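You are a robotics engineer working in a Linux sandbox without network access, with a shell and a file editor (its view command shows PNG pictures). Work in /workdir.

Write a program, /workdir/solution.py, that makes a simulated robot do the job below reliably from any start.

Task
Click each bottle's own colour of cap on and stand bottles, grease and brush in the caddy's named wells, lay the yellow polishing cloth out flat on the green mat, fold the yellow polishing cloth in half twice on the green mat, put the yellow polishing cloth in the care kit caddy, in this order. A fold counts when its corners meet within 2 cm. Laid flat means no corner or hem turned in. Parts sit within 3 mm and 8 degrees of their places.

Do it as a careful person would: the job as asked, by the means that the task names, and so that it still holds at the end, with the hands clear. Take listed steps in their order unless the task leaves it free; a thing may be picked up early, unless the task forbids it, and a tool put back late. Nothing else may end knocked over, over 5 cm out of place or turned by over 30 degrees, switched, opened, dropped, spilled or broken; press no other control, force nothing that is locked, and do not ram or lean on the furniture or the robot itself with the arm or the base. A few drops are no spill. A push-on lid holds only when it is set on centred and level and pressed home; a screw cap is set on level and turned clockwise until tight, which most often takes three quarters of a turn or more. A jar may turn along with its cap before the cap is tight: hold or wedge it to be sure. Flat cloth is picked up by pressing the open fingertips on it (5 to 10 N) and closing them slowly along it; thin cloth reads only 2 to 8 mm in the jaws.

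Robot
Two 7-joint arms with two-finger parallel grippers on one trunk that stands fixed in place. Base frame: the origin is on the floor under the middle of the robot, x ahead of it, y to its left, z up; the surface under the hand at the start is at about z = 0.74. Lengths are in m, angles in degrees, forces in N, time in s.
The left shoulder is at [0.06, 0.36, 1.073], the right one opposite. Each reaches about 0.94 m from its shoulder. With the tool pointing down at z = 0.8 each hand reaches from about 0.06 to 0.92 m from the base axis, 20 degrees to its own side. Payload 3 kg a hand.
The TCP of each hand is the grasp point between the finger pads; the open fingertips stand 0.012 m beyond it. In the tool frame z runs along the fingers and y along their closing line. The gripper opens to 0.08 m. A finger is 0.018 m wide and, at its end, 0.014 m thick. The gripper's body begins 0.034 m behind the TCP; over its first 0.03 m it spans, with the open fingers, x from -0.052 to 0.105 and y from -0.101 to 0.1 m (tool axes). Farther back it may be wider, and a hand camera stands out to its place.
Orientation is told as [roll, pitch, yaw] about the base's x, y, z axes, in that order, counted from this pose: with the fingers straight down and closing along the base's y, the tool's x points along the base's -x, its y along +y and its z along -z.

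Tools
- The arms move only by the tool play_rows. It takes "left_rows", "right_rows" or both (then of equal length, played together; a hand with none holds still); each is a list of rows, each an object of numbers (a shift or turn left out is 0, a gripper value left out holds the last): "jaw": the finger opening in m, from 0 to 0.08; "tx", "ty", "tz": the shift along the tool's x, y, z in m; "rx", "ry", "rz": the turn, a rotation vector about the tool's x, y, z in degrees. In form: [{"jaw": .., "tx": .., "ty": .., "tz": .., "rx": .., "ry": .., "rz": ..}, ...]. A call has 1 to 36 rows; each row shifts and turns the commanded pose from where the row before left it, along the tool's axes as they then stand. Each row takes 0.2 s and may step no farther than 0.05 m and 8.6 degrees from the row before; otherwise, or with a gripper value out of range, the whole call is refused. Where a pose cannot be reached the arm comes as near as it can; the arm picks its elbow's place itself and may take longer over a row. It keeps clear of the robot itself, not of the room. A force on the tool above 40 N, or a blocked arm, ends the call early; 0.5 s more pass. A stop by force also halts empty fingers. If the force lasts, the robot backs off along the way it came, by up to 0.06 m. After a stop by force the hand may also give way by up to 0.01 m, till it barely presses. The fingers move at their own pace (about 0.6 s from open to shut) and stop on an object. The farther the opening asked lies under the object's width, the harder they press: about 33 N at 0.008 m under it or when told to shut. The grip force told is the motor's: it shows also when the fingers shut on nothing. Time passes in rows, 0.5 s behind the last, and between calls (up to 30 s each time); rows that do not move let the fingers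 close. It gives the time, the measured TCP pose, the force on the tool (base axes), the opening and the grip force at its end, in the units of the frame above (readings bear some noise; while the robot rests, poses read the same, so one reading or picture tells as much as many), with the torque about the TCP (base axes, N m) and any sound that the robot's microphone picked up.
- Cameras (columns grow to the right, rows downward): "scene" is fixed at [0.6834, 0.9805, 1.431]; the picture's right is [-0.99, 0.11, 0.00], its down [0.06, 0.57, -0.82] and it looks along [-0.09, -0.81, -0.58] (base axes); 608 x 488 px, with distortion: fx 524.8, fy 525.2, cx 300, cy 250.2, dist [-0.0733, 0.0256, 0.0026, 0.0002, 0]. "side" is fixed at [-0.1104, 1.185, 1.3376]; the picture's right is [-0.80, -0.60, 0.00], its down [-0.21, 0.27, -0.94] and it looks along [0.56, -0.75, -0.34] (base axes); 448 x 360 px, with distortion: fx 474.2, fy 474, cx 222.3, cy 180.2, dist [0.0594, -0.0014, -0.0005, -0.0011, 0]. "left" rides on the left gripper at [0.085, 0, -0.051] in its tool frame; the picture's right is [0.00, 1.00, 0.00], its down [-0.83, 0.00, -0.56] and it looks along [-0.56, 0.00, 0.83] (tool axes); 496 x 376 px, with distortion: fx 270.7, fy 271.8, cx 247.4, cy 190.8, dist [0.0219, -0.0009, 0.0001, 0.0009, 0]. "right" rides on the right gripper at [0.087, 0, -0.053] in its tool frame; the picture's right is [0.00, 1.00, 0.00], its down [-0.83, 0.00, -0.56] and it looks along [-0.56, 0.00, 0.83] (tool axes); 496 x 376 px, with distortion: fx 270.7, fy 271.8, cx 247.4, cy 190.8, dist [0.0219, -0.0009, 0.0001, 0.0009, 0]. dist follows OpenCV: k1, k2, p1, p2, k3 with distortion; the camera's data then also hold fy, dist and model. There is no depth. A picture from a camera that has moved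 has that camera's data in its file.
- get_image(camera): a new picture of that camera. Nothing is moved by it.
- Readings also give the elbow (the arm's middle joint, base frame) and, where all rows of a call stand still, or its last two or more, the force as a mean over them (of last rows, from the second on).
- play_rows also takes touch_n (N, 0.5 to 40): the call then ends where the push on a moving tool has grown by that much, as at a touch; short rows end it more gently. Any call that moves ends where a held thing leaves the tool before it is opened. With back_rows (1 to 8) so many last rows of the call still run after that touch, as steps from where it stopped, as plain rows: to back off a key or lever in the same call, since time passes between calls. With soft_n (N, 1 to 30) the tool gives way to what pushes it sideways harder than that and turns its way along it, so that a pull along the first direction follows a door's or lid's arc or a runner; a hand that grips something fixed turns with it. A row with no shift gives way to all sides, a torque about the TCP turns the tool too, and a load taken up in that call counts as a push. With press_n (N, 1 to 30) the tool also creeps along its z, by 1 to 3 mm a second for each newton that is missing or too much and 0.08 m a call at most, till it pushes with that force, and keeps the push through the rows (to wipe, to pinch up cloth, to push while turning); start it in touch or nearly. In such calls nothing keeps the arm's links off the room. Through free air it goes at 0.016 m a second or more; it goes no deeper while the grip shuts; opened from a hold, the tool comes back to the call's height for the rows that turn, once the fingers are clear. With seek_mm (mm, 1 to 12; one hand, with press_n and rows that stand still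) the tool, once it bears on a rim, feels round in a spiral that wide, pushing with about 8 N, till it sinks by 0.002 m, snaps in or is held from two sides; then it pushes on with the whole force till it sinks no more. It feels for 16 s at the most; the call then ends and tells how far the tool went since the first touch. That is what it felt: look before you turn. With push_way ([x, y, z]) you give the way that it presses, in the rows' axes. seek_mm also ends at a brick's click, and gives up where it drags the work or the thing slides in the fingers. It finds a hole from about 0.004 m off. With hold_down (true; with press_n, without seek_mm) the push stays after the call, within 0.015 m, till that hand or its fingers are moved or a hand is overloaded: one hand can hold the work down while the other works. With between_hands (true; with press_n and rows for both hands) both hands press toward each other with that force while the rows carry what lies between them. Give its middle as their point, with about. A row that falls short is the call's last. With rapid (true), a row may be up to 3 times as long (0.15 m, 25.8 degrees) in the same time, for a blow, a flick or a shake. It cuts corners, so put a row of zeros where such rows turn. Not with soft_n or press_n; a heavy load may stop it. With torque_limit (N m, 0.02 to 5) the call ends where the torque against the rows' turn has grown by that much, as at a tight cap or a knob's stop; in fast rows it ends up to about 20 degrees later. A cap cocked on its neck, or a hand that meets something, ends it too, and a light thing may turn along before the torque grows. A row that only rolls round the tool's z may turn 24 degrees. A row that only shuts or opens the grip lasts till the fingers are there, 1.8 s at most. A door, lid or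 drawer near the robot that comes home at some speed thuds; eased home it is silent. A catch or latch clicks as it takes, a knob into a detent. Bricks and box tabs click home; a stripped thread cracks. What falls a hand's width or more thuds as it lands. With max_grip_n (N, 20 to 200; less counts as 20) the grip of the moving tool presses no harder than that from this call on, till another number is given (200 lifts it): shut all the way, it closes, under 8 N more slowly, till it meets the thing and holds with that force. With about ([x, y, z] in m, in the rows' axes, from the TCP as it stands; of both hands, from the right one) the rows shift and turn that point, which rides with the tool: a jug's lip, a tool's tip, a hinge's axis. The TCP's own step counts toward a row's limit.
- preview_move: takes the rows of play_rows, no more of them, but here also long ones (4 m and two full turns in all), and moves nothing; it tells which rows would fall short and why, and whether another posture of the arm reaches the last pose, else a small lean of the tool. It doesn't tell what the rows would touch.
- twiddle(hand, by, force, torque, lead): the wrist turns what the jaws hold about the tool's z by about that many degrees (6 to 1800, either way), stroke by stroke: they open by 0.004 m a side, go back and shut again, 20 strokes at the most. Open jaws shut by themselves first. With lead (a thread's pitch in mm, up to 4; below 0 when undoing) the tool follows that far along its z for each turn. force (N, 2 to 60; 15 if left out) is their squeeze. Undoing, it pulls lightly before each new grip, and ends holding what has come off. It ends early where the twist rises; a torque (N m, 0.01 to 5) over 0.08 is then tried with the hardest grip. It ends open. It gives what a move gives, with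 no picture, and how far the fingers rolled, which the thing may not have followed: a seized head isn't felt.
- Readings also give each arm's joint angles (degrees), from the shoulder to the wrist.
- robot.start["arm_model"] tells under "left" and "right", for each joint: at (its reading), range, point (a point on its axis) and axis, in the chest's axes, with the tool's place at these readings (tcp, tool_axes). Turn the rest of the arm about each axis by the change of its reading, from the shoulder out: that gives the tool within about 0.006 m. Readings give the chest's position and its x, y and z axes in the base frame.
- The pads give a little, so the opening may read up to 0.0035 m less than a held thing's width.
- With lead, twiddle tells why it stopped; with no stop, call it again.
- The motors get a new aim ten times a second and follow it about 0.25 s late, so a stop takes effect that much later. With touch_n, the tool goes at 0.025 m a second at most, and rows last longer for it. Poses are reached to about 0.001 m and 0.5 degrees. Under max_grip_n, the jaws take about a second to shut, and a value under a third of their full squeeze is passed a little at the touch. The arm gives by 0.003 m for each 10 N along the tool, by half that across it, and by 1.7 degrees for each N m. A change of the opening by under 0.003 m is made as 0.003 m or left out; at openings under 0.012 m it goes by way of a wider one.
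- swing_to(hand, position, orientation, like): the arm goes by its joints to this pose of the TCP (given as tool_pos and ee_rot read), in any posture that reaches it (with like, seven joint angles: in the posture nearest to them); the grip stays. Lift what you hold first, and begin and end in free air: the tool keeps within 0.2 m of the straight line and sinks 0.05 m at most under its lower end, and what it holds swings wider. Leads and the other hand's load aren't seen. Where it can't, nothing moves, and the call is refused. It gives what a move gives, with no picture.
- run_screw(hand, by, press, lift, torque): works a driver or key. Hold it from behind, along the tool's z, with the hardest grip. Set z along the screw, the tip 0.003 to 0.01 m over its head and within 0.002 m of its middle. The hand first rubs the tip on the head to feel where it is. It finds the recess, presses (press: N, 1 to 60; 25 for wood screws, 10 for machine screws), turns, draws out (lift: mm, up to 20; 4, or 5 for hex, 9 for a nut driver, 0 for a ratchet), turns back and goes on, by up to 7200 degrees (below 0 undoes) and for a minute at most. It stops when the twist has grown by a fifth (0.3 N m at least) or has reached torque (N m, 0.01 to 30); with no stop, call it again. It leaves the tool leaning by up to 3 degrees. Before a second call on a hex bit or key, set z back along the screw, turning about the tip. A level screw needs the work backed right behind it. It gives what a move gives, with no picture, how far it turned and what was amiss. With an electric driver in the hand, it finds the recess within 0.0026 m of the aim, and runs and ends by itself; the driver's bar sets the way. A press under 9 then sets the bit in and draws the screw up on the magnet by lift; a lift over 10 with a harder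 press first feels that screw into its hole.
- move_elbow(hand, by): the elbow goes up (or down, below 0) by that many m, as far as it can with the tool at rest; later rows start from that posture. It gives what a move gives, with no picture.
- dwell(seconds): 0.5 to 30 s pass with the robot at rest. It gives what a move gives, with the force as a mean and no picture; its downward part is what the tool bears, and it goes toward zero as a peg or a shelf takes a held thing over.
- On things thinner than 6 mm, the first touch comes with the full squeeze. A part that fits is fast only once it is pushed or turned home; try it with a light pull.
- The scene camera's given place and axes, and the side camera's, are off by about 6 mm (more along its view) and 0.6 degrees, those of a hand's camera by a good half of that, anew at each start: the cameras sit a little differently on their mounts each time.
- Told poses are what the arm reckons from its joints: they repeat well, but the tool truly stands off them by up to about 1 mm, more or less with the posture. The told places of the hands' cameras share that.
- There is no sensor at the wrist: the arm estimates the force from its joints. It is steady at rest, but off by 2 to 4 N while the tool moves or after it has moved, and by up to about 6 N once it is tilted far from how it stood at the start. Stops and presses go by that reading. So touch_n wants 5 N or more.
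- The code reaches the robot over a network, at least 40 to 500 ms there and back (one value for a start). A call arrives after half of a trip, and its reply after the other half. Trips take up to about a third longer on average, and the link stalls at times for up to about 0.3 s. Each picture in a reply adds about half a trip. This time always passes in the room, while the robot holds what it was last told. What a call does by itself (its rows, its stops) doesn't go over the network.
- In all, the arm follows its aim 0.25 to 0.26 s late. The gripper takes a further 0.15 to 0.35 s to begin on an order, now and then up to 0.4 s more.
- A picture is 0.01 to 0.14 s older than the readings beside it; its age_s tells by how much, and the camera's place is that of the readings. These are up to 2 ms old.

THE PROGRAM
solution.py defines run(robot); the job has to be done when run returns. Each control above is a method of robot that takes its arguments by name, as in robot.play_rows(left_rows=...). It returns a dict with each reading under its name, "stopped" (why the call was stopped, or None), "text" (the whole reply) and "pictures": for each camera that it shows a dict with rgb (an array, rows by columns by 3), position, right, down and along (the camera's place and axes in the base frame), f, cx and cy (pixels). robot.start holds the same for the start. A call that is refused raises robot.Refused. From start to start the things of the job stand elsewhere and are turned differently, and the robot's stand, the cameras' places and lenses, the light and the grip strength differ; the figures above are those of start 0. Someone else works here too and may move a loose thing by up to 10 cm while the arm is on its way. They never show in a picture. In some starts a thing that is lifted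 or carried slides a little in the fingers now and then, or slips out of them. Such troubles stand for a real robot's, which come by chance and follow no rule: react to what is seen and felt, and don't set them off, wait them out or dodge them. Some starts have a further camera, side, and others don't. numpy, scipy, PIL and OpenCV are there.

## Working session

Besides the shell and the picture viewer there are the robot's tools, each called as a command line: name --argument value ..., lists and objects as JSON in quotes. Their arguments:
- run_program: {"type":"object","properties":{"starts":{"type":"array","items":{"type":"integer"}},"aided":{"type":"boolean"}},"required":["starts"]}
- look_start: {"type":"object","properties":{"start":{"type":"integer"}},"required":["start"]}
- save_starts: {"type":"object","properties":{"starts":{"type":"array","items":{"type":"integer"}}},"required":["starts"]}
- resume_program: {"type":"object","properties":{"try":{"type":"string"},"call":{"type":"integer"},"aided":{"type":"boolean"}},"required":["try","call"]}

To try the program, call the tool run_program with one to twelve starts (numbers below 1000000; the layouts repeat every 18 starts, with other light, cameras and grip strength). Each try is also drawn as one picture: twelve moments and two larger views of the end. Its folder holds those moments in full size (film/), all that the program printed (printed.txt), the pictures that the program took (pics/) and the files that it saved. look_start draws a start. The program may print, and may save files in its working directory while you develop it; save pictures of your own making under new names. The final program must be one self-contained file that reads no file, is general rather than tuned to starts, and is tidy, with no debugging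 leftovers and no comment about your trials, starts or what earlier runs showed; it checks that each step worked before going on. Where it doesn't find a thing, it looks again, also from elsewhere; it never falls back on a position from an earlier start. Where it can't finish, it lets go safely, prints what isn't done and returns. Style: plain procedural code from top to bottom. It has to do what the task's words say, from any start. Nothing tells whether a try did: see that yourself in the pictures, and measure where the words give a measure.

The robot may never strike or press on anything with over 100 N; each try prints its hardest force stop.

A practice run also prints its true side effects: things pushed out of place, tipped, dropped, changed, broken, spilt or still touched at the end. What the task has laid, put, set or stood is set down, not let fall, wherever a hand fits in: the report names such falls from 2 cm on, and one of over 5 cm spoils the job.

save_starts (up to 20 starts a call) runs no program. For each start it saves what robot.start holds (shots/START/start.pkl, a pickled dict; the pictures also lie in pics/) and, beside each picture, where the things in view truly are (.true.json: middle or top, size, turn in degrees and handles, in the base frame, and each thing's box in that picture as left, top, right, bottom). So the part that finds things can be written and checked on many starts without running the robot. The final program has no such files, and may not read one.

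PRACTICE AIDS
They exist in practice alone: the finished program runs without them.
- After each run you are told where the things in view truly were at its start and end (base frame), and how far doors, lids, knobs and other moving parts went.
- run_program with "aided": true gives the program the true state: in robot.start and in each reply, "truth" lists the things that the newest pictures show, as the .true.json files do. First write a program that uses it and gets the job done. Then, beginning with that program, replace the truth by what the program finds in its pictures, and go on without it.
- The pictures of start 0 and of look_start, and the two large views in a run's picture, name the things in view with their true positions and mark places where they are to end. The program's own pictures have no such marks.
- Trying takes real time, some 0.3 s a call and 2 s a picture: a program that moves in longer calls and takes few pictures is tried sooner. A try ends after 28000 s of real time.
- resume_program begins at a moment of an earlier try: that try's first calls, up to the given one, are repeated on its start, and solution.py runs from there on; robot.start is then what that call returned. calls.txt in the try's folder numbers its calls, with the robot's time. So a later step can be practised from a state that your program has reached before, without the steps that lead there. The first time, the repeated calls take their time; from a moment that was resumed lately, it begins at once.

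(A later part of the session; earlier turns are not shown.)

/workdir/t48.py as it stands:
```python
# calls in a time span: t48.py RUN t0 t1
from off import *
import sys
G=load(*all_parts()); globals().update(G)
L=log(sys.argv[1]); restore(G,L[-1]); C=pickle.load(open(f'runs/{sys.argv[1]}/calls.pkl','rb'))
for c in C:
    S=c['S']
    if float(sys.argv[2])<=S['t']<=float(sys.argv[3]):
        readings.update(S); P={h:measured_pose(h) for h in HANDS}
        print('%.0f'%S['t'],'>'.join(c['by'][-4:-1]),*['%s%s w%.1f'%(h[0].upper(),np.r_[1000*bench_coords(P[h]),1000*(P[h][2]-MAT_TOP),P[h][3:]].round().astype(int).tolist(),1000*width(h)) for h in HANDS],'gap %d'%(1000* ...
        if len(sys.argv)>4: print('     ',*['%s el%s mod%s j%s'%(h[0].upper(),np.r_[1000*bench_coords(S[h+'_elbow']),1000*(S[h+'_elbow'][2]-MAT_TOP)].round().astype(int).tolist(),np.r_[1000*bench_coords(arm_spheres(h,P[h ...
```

```bash
cd /workdir && cat t54.py && python3 t54.py 072 2>&1 | cut -c1-220 | head -90; cat src/exp10.py
```

```text
import re,glob,sys
for f in sorted(glob.glob(f'runs/{sys.argv[1]}_start*/out.txt')):
    prev=None; n=0
    for l in open(f):
        if 'C| see' in l:
            cur={m[0]:tuple(map(int,m[1:])) for m in re.findall(r'c(\d):(\d+)/(\d+)/(-?\d+)',l)}; k=re.search(r'#(\d+)',l)[1]
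            if prev and n and cur:
                print(f[5:16],k,n,' '.join('%s->%s'%(prev[c],cur.get(c)) for c in prev if prev[c][0]>=7 or prev[c]!=cur.get(c) and abs(prev[c][2]-cur.get(c,(0,0,0))[2])>2).replace(', ','/'))
            prev=cur; n=0
        elif 'C| smooth_corner' in l: n+=1
        elif 'C| pinch' in l: prev=None
072_start40 71 3 (23/27/20)->(15/14/3) (7/14/13)->(6/11/11) (9/20/18)->(2/11/15)
072_start41 76 2 (11/10/1)->(7/5/1) (10/22/10)->(5/15/13)
072_start42 60 2 (10/12/15)->(9/11/14) (16/25/11)->(10/20/15)
072_start42 63 2 (9/11/14)->(9/11/14) (10/20/15)->(10/18/15)
072_start42 72 2 (8/6/1)->(6/4/1) (13/15/1)->(8/9/2)
072_start42 75 1 (8/9/2)->(6/9/3)
072_start45 93 1 (8/6/0)->(7/4/0)
072_start45 95 1 (7/4/0)->(7/4/0)
072_start47 50 1 (7/3/1)->(7/3/1) (9/8/5)->(6/6/5)
072_start49 50 1 (14/13/2)->(18/18/1)
072_start49 51 1 (18/18/1)->(18/17/1) (7/17/19)->(7/17/19)
072_start49 56 1 (19/38/17)->(5/17/19)
072_start52 62 1 (10/6/1)->(8/5/1)
072_start52 64 1 (8/5/1)->(8/4/1)
072_start52 76 2 (9/13/3)->(7/8/2) (11/18/17)->(5/13/16)
072_start52 78 1 (7/8/2)->(7/7/2)
072_start53 85 1 (7/6/1)->(8/6/1)
072_start53 88 1 (8/6/1)->(7/7/1) (7/17/10)->(7/17/10)
072_start53 103 2 (8/7/1)->(5/4/1) (8/16/17)->(2/9/13)


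TMAX=900
def press_corner():
    cloth=see_cloth(0.25); way=unit(heading(world['spines'][0])+heading(world['spines'][1]))
    tip=tip_of(cloth['outline'],cloth['middle'],-way,1.0); C,_=true_cloth()
    if C[:,2].max()<CADDY_FLOOR+0.012: return
    at=tip+0.016*way
    best=cheapest((c,h,p) for h in HANDS for c,p in poses_at(h,at_height(at,CADDY_FLOOR+TIP+0.03),world['caddy'][2]+np.arange(0,360,45),0.0,clutter('yellow')))
    if not best: return
    _,h,p=best; say('PRESS'); travel(h,shifted(p,dz=0.02),jaw=0.0); move(h,p,step=0.01); move(h,shifted(p,dz=-0.032),step=0.003,touch_n=10); say('z %.1f'%(1000*(aims[h][2]-TIP-CADDY_FLOOR)))
    call('play_rows',**{h+'_rows':[{}]*12},press_n=10); aims[h]=measured_pose(h); move(h,lifted(h,aims[h],TRAVEL_Z),step=0.02); see_cloth(0.25)
_cs=cloth_step
def cloth_step():
    done=_cs()
    if done: say('DONE t%.0f'%readings['t'])
    if done and readings['t']<850: press_corner()
    if done and readings['t']<620: say('AGAIN'); world['spines']=[]; return False
    return done
_pc=pack_cloth
def pack_cloth():
    try: _pc()
    except SystemError as e: print('END',e); make_safe()
```

```bash
cd /workdir && grep -n "^def " src/p2_vision.py && sed -n '/^def find_cloth/,$p' src/p2_vision.py
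```

```text
5:def prepared(picture, camera):
20:def hiding(view, points, margin=4):
27:def mounted(view, mount):
34:def look(camera):
38:def ramp(value, low, high):
42:def balanced(rgb):
54:def colour_maps(rgb):
73:def project(view, points):
83:def on_level(view, pixels, z):
90:def make_grid(middle, yaw, half_length, half_width, cell):
96:def grid_points(grid, cells):
100:def grid_cells(grid, points):
104:def from_above(view, grid, z, *names):
110:def disc(radius):
114:def blobs(mask, least=1):
121:def rectangle(points):
129:def find_mat(views):
144:def find_wall(views):
159:def find_words(view, middle, reach):
176:def caddy_points(caddy, local):
181:def find_caddy(view, near, reach=0.25):
207:def fit_mount(sightings, caddy):
220:def outline(name, section, yaw):
228:def stencil(view, grid, level, name, foot, yaw):
239:def sections(name):
247:def skin(name, foot, yaw):
254:def part_height(name):
258:def fit_lid(view, foot, reach, cell):
277:def fit_part(view, name, foot, yaw=0.0, reach=0.008, cell=0.0005):
299:def view_middle(view):
304:def find_part(view, name):
322:def on_bench(point, beyond=0.05):
327:def caddy_coords(points):
332:def floor_at(point):
341:def find_cloth(view, level=CLOTH_LEVEL):
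360:def fit_line(points):
366:def find_corners(outline, clear):
383:def hem_flaws(cloth, a, b):
391:def tip_of(outline, near, outward, reach, pull=0.0):
400:def spot_again(view, spot, eye):
413:def box_tips(cloth):
420:def square_corners(cloth):
430:def top_edge(view, corner, along, inward):
454:def corner_gap(cloth):
def find_cloth(view, level=CLOTH_LEVEL):
    """The cloth's outline (anticlockwise, a point every 2 mm), its area, middle and corners; None if it isn't seen."""
    grid = make_grid(view_middle(view), 0, 0.4, 0.4, 0.001)
    yellow, free = from_above(view, grid, level, 'yellow', 'free')
    mask = cv2.morphologyEx((yellow * free > 0.5).astype(np.uint8), cv2.MORPH_CLOSE, disc(1))
    contours = cv2.findContours(cv2.morphologyEx(mask, cv2.MORPH_OPEN, disc(1)), cv2.RETR_EXTERNAL, cv2.CHAIN_APPROX_NONE)[0]
    contour = max(contours, key=cv2.contourArea, default=None)
    if contour is None or cv2.contourArea(contour) < 2000:
        return None
    cells = contour[::1 if cv2.contourArea(contour, True) > 0 else -1, 0].astype(float)
    cells = np.mean([np.roll(cells, k, axis=0) for k in (-1, 0, 1)], axis=0)
    way = np.cumsum(np.linalg.norm(cells - np.roll(cells, 1, axis=0), axis=1))
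    cells = np.column_stack([np.interp(np.arange(0, way[-1], 2), way, axis, period=way[-1]) for axis in cells.T])
    clear = cv2.erode((free > 0.5).astype(np.uint8), disc(4), borderValue=0)[tuple(np.round(cells).astype(int).T[::-1])] > 0
    moments, points = cv2.moments(contour), grid_points(grid, cells)
    return {'view': view, 'outline': points, 'whole': clear.all(), 'area': moments['m00'] * 1e-6, 'corners': find_corners(points, clear),
            'middle': grid_points(grid, [moments['m10'] / moments['m00'], moments['m01'] / moments['m00']])}


def fit_line(points):
    """A point of the line through some points, its direction from the first to the last, and their scatter round it."""
    _, spread, axes = np.linalg.svd(points - points.mean(axis=0))
    return points.mean(axis=0), axes[0] * np.sign(axes[0] @ (points[-1] - points[0])), spread[1] / np.sqrt(len(points))


def find_corners(outline, clear):
    """The tips of an outline, each with how much it looks like a corner of the cloth itself: square, sharp and straight."""
    ahead, behind = ((np.roll(outline, k, axis=0) - outline).T for k in (-8, 8))
    angles = (angle_of(behind) - angle_of(ahead)) % 360
    corners = []
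    for k in np.flatnonzero((angles < 145) & (angles <= np.min([np.roll(angles, k) for k in range(-7, 8)], axis=0))):
        if clear[np.arange(k - 8, k + 9) % len(clear)].all():
            (a, first, bent_a), (b, second, bent_b) = (fit_line(outline[(k + way * np.arange(2, 14)) % len(outline)]) for way in (1, -1))
            angle = (angle_of(second) - angle_of(first)) % 360
            meet = a + first * np.linalg.lstsq(np.column_stack([first, -second]), b - a, rcond=None)[0][0]
            blunt = np.linalg.norm(outline - meet, axis=1).min()
            flaws = ((angle - 90) / 22) ** 2 + (max(blunt - 0.0012, 0) / 0.002) ** 2 + ((bent_a + bent_b) / 0.0015) ** 2
            corners.append({'kind': 'corner', 'at': meet if blunt < 0.004 else outline[k], 'inward': heading(angle_of(first) + angle / 2),
                            'quality': float(np.exp(-flaws / 2)), 'index': k})
    return corners


def hem_flaws(cloth, a, b):
    """How little the outline, going anticlockwise from one tip to another, looks like one whole hem; under 5 it does."""
    line, outline = angle_of(b['at'] - a['at']), np.roll(cloth['outline'], -a['index'], axis=0)
    bend = np.abs((outline[:(b['index'] - a['index']) % len(outline)] - a['at']) @ heading(line + 90)).max()
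    skews = wrap(np.array([angle_of(a['inward']) - 45, angle_of(b['inward']) - 135]) - line)
    return ((distance(a['at'], b['at']) - SIDE) / 0.012) ** 2 + (bend / 0.016) ** 2 + ((skews / 16) ** 2).sum() + 2 - a['quality'] - b['quality']


def tip_of(outline, near, outward, reach, pull=0.0):
    """The point of an outline, within a reach of some place, that lies farthest in a direction; None if there is none.

    With some pull, the point of a straight stretch is the one abreast of the place.
    """
    points = outline[np.linalg.norm(outline - near, axis=1) < reach]
    return points[(points @ outward - pull * np.abs((points - near) @ [-outward[1], outward[0]])).argmax()] if len(points) else None


def spot_again(view, spot, eye):
    """Where a spot on the cloth's edge lies that was first seen from an eye. It may stand up, so it is sought along that first ray."""
    cloth, foot, options = find_cloth(view), at_height(spot['at'], CLOTH_LEVEL), []
    for rise in np.arange(0.0, 0.04, 0.002) if cloth else ():
        place = on_level(view, project(view, foot + rise * (eye - foot) / (eye - foot)[2]), CLOTH_LEVEL)[0]
        tip = tip_of(cloth['outline'], place, -spot['inward'], 0.015, 0.4)
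        if tip is not None:
            options.append((distance(tip, place) + 0.15 * rise, on_level(view, project(view, at_height(tip, CLOTH_LEVEL)), CLOTH_LEVEL + rise)[0]))
    if not options:
        raise Trouble('the cloth is not where it was seen')
    return cheapest(options)[1]


def box_tips(cloth):
    """The four corners, anticlockwise, of a cloth that is roughly a rectangle; the first two share a short side."""
    middle, yaw, _, _ = rectangle(cloth['outline'])
    return [{'kind': 'corner', 'at': tip_of(cloth['outline'], middle, heading(angle), 1.0), 'inward': -heading(angle)}
            for angle in yaw + np.arange(-45, 270, 90)]


def square_corners(cloth):
    """Where the four hems of a cloth that lies nearly flat would meet, anticlockwise, each with how far the outline falls short of it."""
    points, (middle, yaw, _, _) = cloth['outline'], rectangle(cloth['outline'])
    offsets, angles = points - middle, yaw + np.arange(0, 360, 90)
    hems = [fit_line(points[(offsets @ heading(angle) > 0.08) & (np.abs(offsets @ heading(angle + 90)) < 0.11)]) for angle in angles]
    meets = [a + first * np.linalg.lstsq(np.column_stack([first, -second]), b - a, rcond=None)[0][0]
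             for (a, first, _), (b, second, _) in zip(hems, hems[1:] + hems[:1])]
    return [{'at': meet, 'inward': unit(middle - meet), 'short': np.linalg.norm(points - meet, axis=1).min()} for meet in meets]


def top_edge(view, corner, along, inward):
    """Where the top layer of a folded cloth ends short of a side: the innermost straight step in brightness that runs from near a corner.

    Gives a point of that edge and its direction; None if none shows.
    """
    cell, rows, columns = 0.0007, np.arange(-17, 72), np.arange(140)
    rgb, yellow = from_above(view, corner + cell * (columns[None, :, None] * along + rows[:, None, None] * inward), CLOTH_LEVEL, 'rgb', 'yellow')
    inside = cv2.erode((yellow > 0.5).astype(np.float32), disc(3))
    fine, broad = (cv2.GaussianBlur(np.log(rgb.sum(axis=2) + 30) * inside, (0, 0), blur) / (cv2.GaussianBlur(inside, (0, 0), blur) + 1e-6)
                   for blur in (1, 3))
    steps = np.clip(np.gradient(fine - broad, axis=0), -0.02, 0.02) * cv2.erode(inside, disc(1))
    noise = 1.5 * np.median(np.abs(steps[inside > 0])) * np.sqrt(len(columns))
    lines = np.array(list(itertools.product(rows, np.arange(-0.25, 0.1, 0.005))))
    tracks = np.clip(np.round(lines[:, :1] + lines[:, 1:] * columns).astype(int), rows[0], rows[-1])
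    edges = []
    for _ in range(3):
        scores = steps[tracks - rows[0], columns].sum(axis=1)
        if scores.max() > max([11 * noise] + [0.4 * score for _, _, score in edges]):
            edges.append((*lines[scores.argmax()], scores.max()))
            steps[np.abs(rows[:, None] - tracks[scores.argmax()]) < 5] = 0
    depth, slant, _ = max(edges, default=(None, None, None))
    return None if depth is None else (corner + cell * depth * inward, unit(along + slant * inward))


def corner_gap(cloth):
    """The way from the top corner of the twice folded cloth to the farthest of its other corners that shows."""
    points, yaw = cloth['outline'], rectangle(cloth['outline'])[1]
    along, inward = (heading(spine + wrap(yaw - spine, 90)) for spine in world['spines'])
    corner = tip_of(points, cloth['middle'], -along - inward, 1.0)
    tips = [tip_of(points, corner, -heading(angle) @ [inward, along], 0.06) for angle in (20, 45, 70)]
    edge = top_edge(cloth['view'], corner, along, inward)
    if edge:
        across = unit(inward - (inward @ edge[1]) * edge[1])
        offsets = points - edge[0] - 0.002 * across
        tips.insert(0, points[(np.abs(offsets @ across) + 0.02 * np.abs(offsets @ edge[1])).argmin()] - 0.002 * across)
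    return max((tip - tips[0] for tip in tips), key=np.linalg.norm)
```

```bash
cd /workdir && cat t44.py | head -40; python3 t44.py 072_start42:60,63,72+072_start49:50,51,56,61+072_start52:62,76+072_start40:71+072_start53:85,88 4 1.0 2>&1 | tail -3
```

```text
# zoomed crops round the cloth with true corners: t44.py 064:4,8 cols zoom
from off import *
import sys
G=load(*all_parts()); globals().update(G)
ims=[];tags=[]
for spec in sys.argv[1].split('+'):
    run,ks=spec.split(':'); run=[r for r in os.listdir('runs') if r.startswith(run)][-1]; L=log(run)
    for k in map(int,ks.split(',')):
        v=restore(G,L[k]); m=v['yellow']>0.5; b=blobs(m,50)
        c=b[0].mean(0) if b else np.array([240,190]); R=int(sys.argv[4]) if len(sys.argv)>4 else 90; z=float(sys.argv[3])
        M=np.array([[z,0,z*(R-c[0])],[0,z,z*(R-c[1])]]); im=cv2.warpAffine(np.clip(v['rgb']*1.3,0,255).astype(np.uint8),M,(int(2*R*z),)*2,flags=cv2.INTER_CUBIC)
        t=[t for t in L[k]['truth'] or [] if t['name']=='yellow polishing cloth']
        if t:
            for i,p in enumerate(project(v,np.array(t[0]['own_corners']))):
                q=tuple((M@[*p,1]).astype(int).tolist()); cv2.circle(im,q,3,(255,0,0),-1); cv2.putText(im,str(i),q,0,0.6,(255,255,255),1)
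        ims.append(im); tags.append('%s %d'%(run[:3],k))
sheet(ims,int(sys.argv[2]),tags=tags,scale=1)
```

```bash
cd /workdir && python3 t44.py 072_start42:60,63,72+072_start49:50,51,56,61+072_start52:62,76+072_start40:71+072_start53:85,88 4 1.4 150 2>&1 | tail -3
```

```text
(no output)
```

View /workdir/v/a.png

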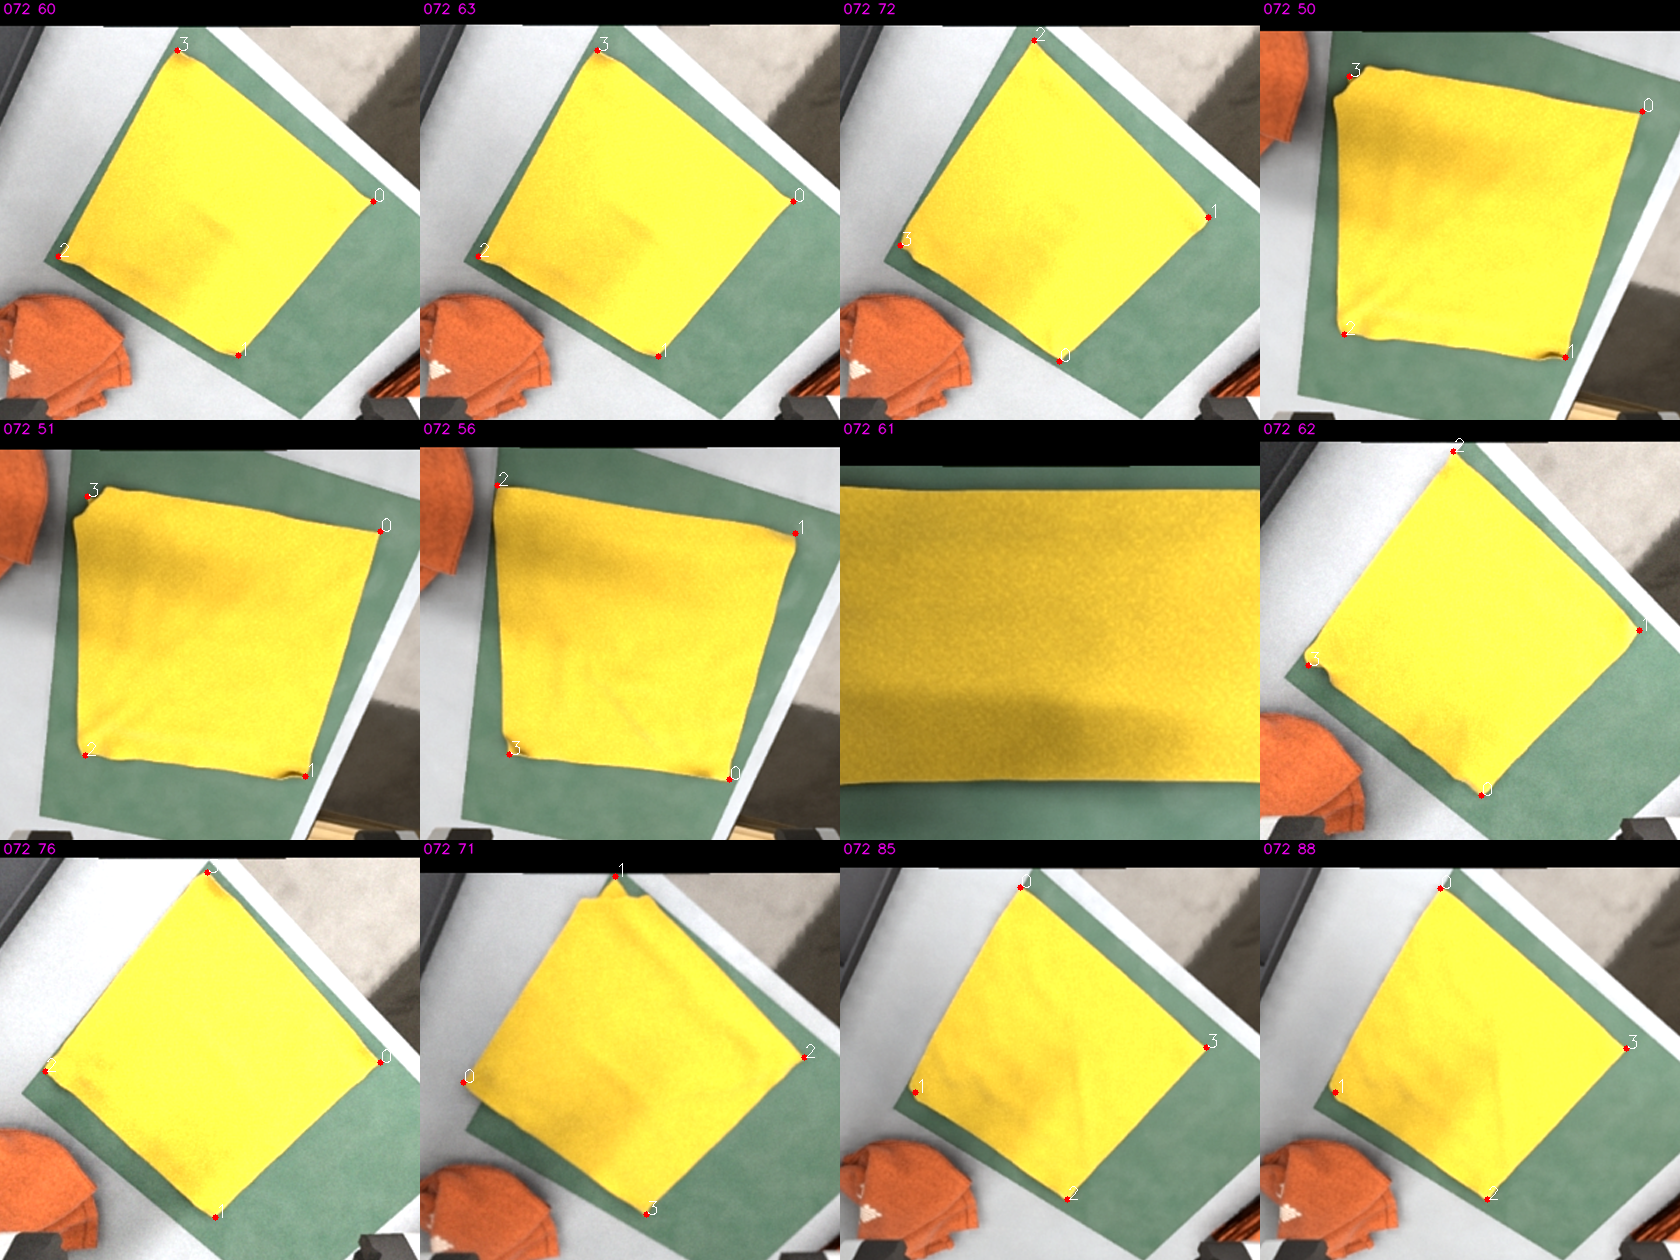

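```bash
cd /workdir && cat t56.py; for r in 069 070 071 072; do python3 t56.py $r 2>&1 | cut -c1-200; done | head -100
```

```text
# layer offsets through both folds
from off import *
import sys,re
G=load(*all_parts()); globals().update(G)
def tc(l):
    t=[t for t in l['truth'] or [] if t['name']=='yellow polishing cloth']; return np.array(t[0]['own_corners']) if t else None
R=[]
for d in sorted(glob.glob(f'runs/{sys.argv[1]}_start*')):
    run=d[5:]; L=log(run); restore(G,L[-1]); out=open(d+'/out.txt').read().split('\n'); st=0
    for l in out:
        if 'C| fold_once' in l: st=1
        m=re.search(r'C\| (pinch|see) #(\d+)',l); s=re.search(r'C\| sweep .* way (\S+) line (\S+)',l)
        if st==1 and m and m[1]=='pinch':
            k=int(m[2]); A=L[k]['aims']; C=tc(L[k]); x=(A['right']-A['left'])[:2]; side=np.sign(x[0]*(C[:,1]-A['left'][1])-x[1]*(C[:,0]-A['left'][0])); st=2
        elif st==2 and s: sg=np.sign(wrap(float(s[1])-float(s[2]))); Y=side==sg; st=3
        elif st==3 and m and m[1]=='see':
            k=int(m[2]); C1=tc(L[k]); w=pickle.loads(L[k]['world'])
            if not w['spines']: st=0; continue
            b=heading(w['spines'][0]); t=heading(w['spines'][0]+90); top=(C1[:,:2]-C1[:,:2].mean(0))@t>0
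            try: ids=[np.flatnonzero((top==T)&(Y==y))[0] for T,y in((1,0),(1,1),(0,1),(0,0))]
            except IndexError: st=0; continue
            f=lambda v:'(%3d,%3d)'%tuple(np.round(1000*np.array(v)))
            d1=(C1[ids[0]]-C1[ids[1]])[:2]; d2=(C1[ids[3]]-C1[ids[2]])[:2]
            pre='F1 top'+f([-d1@t,d1@b])+' bot'+f([d2@t,d2@b])+' z%s'%(1000*(C1[ids,2]-MAT_TOP)).round().astype(int).tolist(); st=4
        elif st==4 and m and m[1]=='pinch': wd=re.search(r'w(\S+)',l)[1]
        elif st==4 and m and m[1]=='see' and 'top-down' in l:
            k=int(m[2]); C=tc(L[k]); w=pickle.loads(L[k]['world']); ax=np.array([heading(w['spines'][1]),heading(w['spines'][0])]); P=C[ids,:2]@ax.T
            print(run[:3]+run[9:],k,pre.replace(', ',','),'w'+wd,'| top',f(P[0]-P[1]),'bot',f(P[3]-P[2]),'e',f(P[1]-P[2]),'z',str((1000*(C[ids,2]-MAT_TOP)).round().astype(int).tolist()).replace(', ',','),re.search(r'gap \d+',l)[0]); st=0
06918 61 F1 top(  0,-1) bot(  1,-13) z[3,1,1,1] w3.5 | top (  7, -3) bot ( 10, -2) e (  2, -4) z [7,4,4,1] gap 12
06918 96 F1 top(  1,-4) bot(  6,-4) z[1,1,1,4] w3.5 | top (  6,  1) bot ( 16, -2) e (  7, -5) z [1,8,10,11] gap 16
06924 54 F1 top(  2,-1) bot( -1,-5) z[3,1,1,1] w2.3 | top ( 52,-24) bot ( 26,-14) e (-22,  9) z [1,9,8,1] gap 58
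06927 74 F1 top(  3,-1) bot(  2,-5) z[5,1,1,1] w4.3 | top (  5, -3) bot ( 13, -8) e ( -3,  4) z [1,3,4,2] gap 20
07018 65 F1 top(  3,-6) bot(  4,-4) z[8,7,1,1] w3.7 | top (  9,-12) bot (  4, -5) e (  4, -3) z [15,20,12,8] gap 20
07019 57 F1 top(  0,-3) bot(  4,-2) z[1,1,1,3] w4.1 | top ( 14,-10) bot (  3, -2) e ( -5,  0) z [1,7,5,1] gap 18
07019 95 F1 top( -6,14) bot(  6,-16) z[4,5,1,1] w4.1 | top ( 11, -8) bot ( 30,-42) e ( 26,-67) z [1,3,6,1] gap 84
07020 97 F1 top(  5, 1) bot( -1,-9) z[3,1,2,3] w3.9 | top ( 10,  0) bot ( 11, -1) e (  0, -2) z [6,4,3,1] gap 11
07021 70 F1 top(  1,-5) bot( -5,-8) z[1,1,9,9] w3.2 | top ( 18,-17) bot ( 13,  2) e ( -9, 11) z [10,3,1,1] gap 26
07021 102 F1 top(  6,-6) bot( -1,-6) z[5,1,1,4] w3.9 | top (  8, -5) bot ( 18, -6) e (  1, -3) z [12,2,1,1] gap 19
07022 72 F1 top(  5,-2) bot( -1,-8) z[5,7,1,11] w3.8 | top (  9, -5) bot ( -4,  7) e ( -1, -3) z [9,16,10,4] gap 20
07023 59 F1 top(  6,-1) bot( -4,-9) z[8,7,4,6] w3.7 | top (  8,  0) bot (  7, -2) e (  2, -5) z [12,10,2,1] gap 15
07023 95 F1 top( -2,-4) bot(  8,-16) z[6,2,1,1] w3.3 | top ( -6,  1) bot ( 23,-27) e ( 46,-45) z [7,2,1,1] gap 64
07024 51 F1 top(  2,-4) bot( -1,-3) z[2,1,1,2] w6.1 | top (  9, -2) bot (  4,  4) e ( -2, -3) z [6,5,3,1] gap 11
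07024 92 F1 top(  1,-2) bot(  4,-8) z[2,1,1,8] w3.8 | top ( 20,-13) bot ( -9, 15) e ( -5,  5) z [1,4,1,4] gap 33
07027 96 F1 top( 10,-1) bot( -4,-6) z[4,5,1,7] w4.0 | top ( 12,  0) bot (  5, -1) e ( -2, -1) z [12,15,7,1] gap 16
07028 86 F1 top( -1,-1) bot(  0,-6) z[7,5,1,4] w3.8 | top (  7, -5) bot (  4, -4) e (  3, -6) z [7,10,3,1] gap 15
07031 62 F1 top( -2,-6) bot( -1,-2) z[2,1,1,6] w3.8 | top (  8, -9) bot (  1, -2) e ( -1, -1) z [5,5,3,1] gap 12
07111 54 F1 top(  8, 1) bot( -4,-6) z[9,1,1,3] w3.4 | top (  9,  1) bot (  5,  0) e (  3, -7) z [10,2,2,1] gap 16
07112 55 F1 top(  4,-5) bot(  6,11) z[2,2,3,24] w3.7 | top ( 17,-12) bot (  5, -2) e ( -1, -1) z [1,8,1,1] gap 22
07113 60 F1 top(  5, 5) bot( -5, 1) z[16,1,1,2] w3.8 | top (  8,  5) bot ( 15, -2) e (  3,  0) z [20,3,2,1] gap 21
07114 76 F1 top( -6,-3) bot(  5,-4) z[4,2,1,2] w3.4 | top (  9, -9) bot (  6, -3) e (  0,  0) z [8,8,2,1] gap 14
07115 57 F1 top( -1,-8) bot( -3,-3) z[10,7,1,9] w4.0 | top ( 12,-11) bot (  0, -3) e ( -3,  4) z [15,10,3,1] gap 17
07116 65 F1 top(  3, 0) bot(  1, 1) z[14,1,1,3] w3.6 | top ( 14, -8) bot (  3, -1) e ( -3,  0) z [22,14,9,6] gap 19
07241 83 F1 top( -1,-1) bot(  5,-2) z[6,1,1,1] w3.7 | top ( 16,-14) bot (  7, -4) e (  0, -3) z [12,4,3,5] gap 25
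07242 82 F1 top(  2, 2) bot( -2,-9) z[5,4,1,4] w4.3 | top (  7,  3) bot (  1, -1) e ( -7,  0) z [10,10,6,1] gap 12
07244 50 F1 top(  0,13) bot(  1,16) z[13,1,7,3] w3.4 | top ( 25,-18) bot ( 10, -2) e (  1, -1) z [15,9,1,2] gap 35
07245 57 F1 top( 10,-3) bot( -4,-4) z[2,3,1,7] w3.7 | top (  8,  0) bot (  7,  1) e (  1, -3) z [7,7,2,1] gap 11
07246 54 F1 top( -4,-4) bot(  4,-3) z[4,2,3,5] w3.3 | top (  9, -9) bot (  6, -5) e ( -1, -3) z [9,9,2,1] gap 16
07246 74 F1 top( 11,-6) bot( -8, 3) z[7,6,1,1] w3.5 | top ( 16, -3) bot (  1,  3) e ( -3, -2) z [9,7,3,1] gap 16
07247 57 F1 top( -4, 8) bot(  6,-11) z[6,1,1,2] w3.8 | top (  8,  2) bot ( 15, -2) e ( -1, -2) z [12,4,2,1] gap 16
07248 55 F1 top(  3,-4) bot(  1, 1) z[1,1,2,4] w5.9 | top (  9, -7) bot (  6, -3) e (  2, -2) z [9,8,4,3] gap 15
07249 63 F1 top(  3,-1) bot(-30,-28) z[3,1,1,1] w3.6 | top (  6,  4) bot ( -2,-19) e (-12,-23) z [19,12,13,12] gap 26
07253 55 F1 top(  3,-7) bot( -3,-1) z[6,1,1,8] w3.9 | top ( 10, -9) bot (  0, -4) e ( -6, -2) z [7,5,3,1] gap 14
```

```bash
cd /workdir && for s in 41 44; do grep -B1 -A5 "C| fold_once" runs/072_start$s/out.txt | cut -c1-260; done
```

```text
C| see #43 t340 open 0.98 area 1.03 282x280 min 270 u -222 v -153..140 c2:5/4/1 *c3:4/9/10 *c0:0/4/10 c1:6/6/1 OPEN
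C| fold_once
  ! 344.5 ['left hand out of reach, approached as far as the arm can: row 1']
  C| again right #44 moved [-4.  0.] true []
  ! 348.8 ['left hand out of reach, approached as far as the arm can: row 1']
  C| again left #45 moved [ 1. -1.] true []
  C| pinch #46 l w2.5  r w2.5 
--
C| see #76 t724 open 1.00 area 1.06 282x281 min 275 u -224 v -152..139 c0:6/7/2 c1:7/5/1 *c2:4/7/9 *c3:5/15/13 OPEN
C| fold_once
  C| again right #77 moved [-3.  0.] true []
  C| again left #78 moved [ 1. -1.] true []
  C| pinch #79 l w2.5  r w2.5 
  C| sweep span 0.257 base [-0.08  0.  ] way -90 line -180 L[0 0] R[180  18] gap 0.034
C| see #80 t772 open 0.50 area 0.54 283x144 gaps [5, 5]
C| see #43 t428 open 0.98 area 1.04 280x279 min 275 u -219 v -150..138 c2:4/7/15 c3:6/6/1 *c0:0/2/8 *c1:5/6/3 OPEN
C| fold_once
  ! 434.4 ['left hand out of reach, approached as far as the arm can: row 1']
  C| again right #44 moved [-1. -0.] true []
  C| again left #45 moved [-1. -0.] true []
  C| pinch #46 l w2.6  r w2.2 
  C| sweep span 0.253 base [-0.08  0.  ] way -90 line -180 L[0 6] R[180  18] gap 0.030
--
C| see #61 t667 open 0.98 area 1.04 279x279 min 271 u -220 v -157..150 c1:3/1/1 c2:4/6/9 *c3:1/6/1 *c0:2/3/7 OPEN
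C| fold_once
  ! 672.9 ['left hand out of reach, approached as far as the arm can: row 1']
  C| again right #62 moved [-0.  0.] true []
  C| again left #63 moved [-1. -0.] true []
  C| pinch #64 l w2.6  r w2.4 
  C| sweep span 0.252 base [-0.08 -0.  ] way -90 line -180 L[0 0] R[180  24] gap 0.041
```

```bash
cd /workdir && python3 t48.py 072_start44 426 470 1 2>&1 | cut -c1-250 | head -50; grep -c "out of reach" runs/072_start*/out.txt; grep -A1 "C| fold_once" runs/07[012]_start*/out.txt | grep "out of reach"
```

```text
427 look_at>travel>move L[-64, -23, 318, -6, -20, 2] w79.8 R[-552, -265, 358, 15, 0, 0] w18.2 gap 348 
      L el[-361, 254, 518] mod[-317, 295, 534] j[31, 43, -42, 63, 23, 102, -12] R el[-952, -16, 656] mod[-959, -29, 656] j[-2, -10, 16, 125, 3, 64, -3]
428 look_at>travel>move L[-59, -25, 357, -6, -20, 2] w79.8 R[-552, -265, 358, 15, 0, 0] w18.2 gap 350 
      L el[-340, 255, 506] mod[-308, 286, 518] j[26, 46, -40, 51, 24, 110, -11] R el[-952, -16, 656] mod[-959, -29, 656] j[-2, -10, 16, 125, 3, 64, -3]
432 make_way>park>move L[8, 365, 358, 30, 0, 0] w79.8 R[-552, -265, 358, 15, 0, 0] w18.2 gap 534 
      L el[-415, 576, 642] mod[-445, 486, 656] j[36, -20, -61, 124, -19, 68, 15] R el[-951, -17, 656] mod[-959, -30, 656] j[-2, -10, 16, 125, 3, 64, -3]
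434 travel>make_way>park L[8, 365, 358, 30, 0, 0] w79.8 R[-552, -265, 359, 15, 0, 0] w18.2 gap 533 
      L el[-444, 496, 656] mod[-446, 487, 656] j[-18, -9, -11, 124, -2, 65, 1] R el[-952, -16, 656] mod[-959, -29, 656] j[-2, -10, 16, 125, 3, 64, -3]
438 pinch>travel>move L[8, 365, 358, 30, 0, 0] w79.8 R[-201, 4, 112, 42, 4, 4] w44.2 gap 252 
      L el[-443, 496, 656] mod[-446, 487, 656] j[-18, -9, -11, 124, -2, 65, 1] R el[-678, -49, 436] mod[-679, -6, 444] j[33, 58, 21, 66, -22, 54, 14]
439 pinch>pinch>move L[8, 365, 358, 30, 0, 0] w79.8 R[-201, 5, 112, 42, 5, 4] w44.2 gap 251 
      L el[-443, 496, 656] mod[-446, 487, 656] j[-18, -9, -11, 124, -2, 65, 1] R el[-678, -49, 437] mod[-679, -6, 444] j[33, 57, 21, 67, -22, 54, 15]
446 pinch>travel>move L[51, -9, 113, -138, -4, -4] w43.8 R[-201, 5, 112, 42, 5, 4] w44.2 gap 33 
      L el[-242, 316, 471] mod[-260, 296, 474] j[-11, 50, 12, 75, -6, 60, -137] R el[-678, -49, 437] mod[-679, -6, 444] j[33, 57, 21, 66, -22, 54, 15]
447 pinch>pinch>move L[51, -9, 113, -138, -4, -4] w43.8 R[-201, 5, 112, 42, 5, 4] w44.2 gap 33 
      L el[-242, 316, 472] mod[-260, 296, 474] j[-11, 50, 12, 75, -6, 60, -137] R el[-678, -49, 437] mod[-679, -6, 444] j[33, 57, 21, 66, -22, 54, 15]
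450 fold_once>pinch>pinch L[54, -9, 55, -138, -5, -4] w43.8 R[-204, 4, 55, 42, 4, 4] w44.2 gap 37 
      L el[-232, 306, 437] mod[-249, 287, 440] j[-10, 57, 12, 72, -7, 57, -137] R el[-670, -49, 408] mod[-670, -6, 416] j[34, 62, 20, 66, -23, 49, 14]
452 fold_once>pinch>pinch L[54, -9, 24, -138, -4, -4] w43.8 R[-204, 5, 24, 42, 5, 4] w44.2 gap 37 
      L el[-228, 303, 421] mod[-245, 283, 423] j[-10, 60, 12, 72, -8, 54, -137] R el[-665, -47, 388] mod[-665, -6, 395] j[34, 66, 19, 64, -24, 48, 15]
456 g>fold_once>pinch L[53, -10, 14, -138, -4, -4] w2.6 R[-200, 5, 13, 42, 5, 4] w2.2 gap 33 
      L el[-227, 301, 414] mod[-245, 281, 417] j[-10, 61, 11, 71, -8, 54, -137] R el[-663, -44, 374] mod[-663, -6, 381] j[35, 68, 18, 61, -23, 48, 15]
457 fold_once>pinch>pinch L[52, -9, 39, -138, -4, -4] w2.6 R[-202, 5, 37, 42, 5, 4] w2.2 gap 34 
      L el[-230, 305, 431] mod[-248, 285, 434] j[-10, 58, 12, 72, -8, 55, -137] R el[-666, -46, 394] mod[-666, -6, 401] j[35, 65, 19, 64, -23, 49, 15]
463 fold_once>lay_by_two>follow L[44, 211, 170, -135, -4, -5] w2.6 R[-209, 209, 170, 45, 12, 13] w2.2 gap 32 
      L el[-295, 424, 593] mod[-305, 406, 594] j[-29, 22, 13, 113, -2, 51, -150] R el[-693, 32, 470] mod[-705, 72, 476] j[49, 51, 19, 72, -27, 44, 31]
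469 fold_once>lay_by_two>follow L[46, -20, 21, -135, -4, -4] w2.6 R[-207, -20, 20, 45, 13, 13] w2.2 gap 89 
      L el[-232, 296, 417] mod[-248, 278, 420] j[-8, 60, 11, 71, -7, 54, -134] R el[-674, -72, 413] mod[-672, -17, 422] j[30, 62, 18, 78, -30, 26, 17]
runs/072_start40/out.txt:8
runs/072_start41/out.txt:12
runs/072_start42/out.txt:45
runs/072_start43/out.txt:0
runs/072_start44/out.txt:5
runs/072_start45/out.txt:7
runs/072_start46/out.txt:3
runs/072_start47/out.txt:13
runs/072_start48/out.txt:8
runs/072_start49/out.txt:1
runs/072_start52/out.txt:23
runs/072_start53/out.txt:7
runs/070_start18/out.txt-  ! 535.2 ['left hand out of reach, approached as far as the arm can: row 1']
runs/070_start19/out.txt-  ! 439.2 ['left hand out of reach, approached as far as the arm can: row 1']
runs/070_start19/out.txt-  ! 850.6 ['left hand out of reach, approached as far as the arm can: row 1']
runs/070_start21/out.txt-  ! 542.1 ['left hand out of reach, approached as far as the arm can: row 1']
runs/070_start23/out.txt-  ! 821.1 ['left hand out of reach, approached as far as the arm can: row 1']
runs/071_start11/out.txt-  ! 477.9 ['left hand out of reach, approached as far as the arm can: row 1']
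runs/071_start12/out.txt-  ! 413.9 ['left hand out of reach, approached as far as the arm can: row 1']
runs/071_start14/out.txt-  ! 643.3 ['left hand out of reach, approached as far as the arm can: row 1']
runs/071_start15/out.txt-  ! 439.0 ['left hand out of reach, approached as far as the arm can: row 1']
runs/072_start41/out.txt-  ! 344.5 ['left hand out of reach, approached as far as the arm can: row 1']
runs/072_start42/out.txt-  ! 741.7 ['right hand out of reach, approached as far as the arm can: row 1']
runs/072_start44/out.txt-  ! 434.4 ['left hand out of reach, approached as far as the arm can: row 1']
runs/072_start44/out.txt-  ! 672.9 ['left hand out of reach, approached as far as the arm can: row 1']
runs/072_start45/out.txt-  ! 422.2 ['left hand out of reach, approached as far as the arm can: row 1']
runs/072_start45/out.txt-  ! 887.0 ['left hand out of reach, approached as far as the arm can: row 1']
runs/072_start46/out.txt-  ! 677.5 ['left hand out of reach, approached as far as the arm can: row 1']
runs/072_start48/out.txt-  ! 423.6 ['left hand out of reach, approached as far as the arm can: row 1']
runs/072_start53/out.txt-  ! 391.1 ['left hand out of reach, approached as far as the arm can: row 1']
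runs/072_start53/out.txt-  ! 898.1 ['left hand out of reach, approached as far as the arm can: row 1']
```

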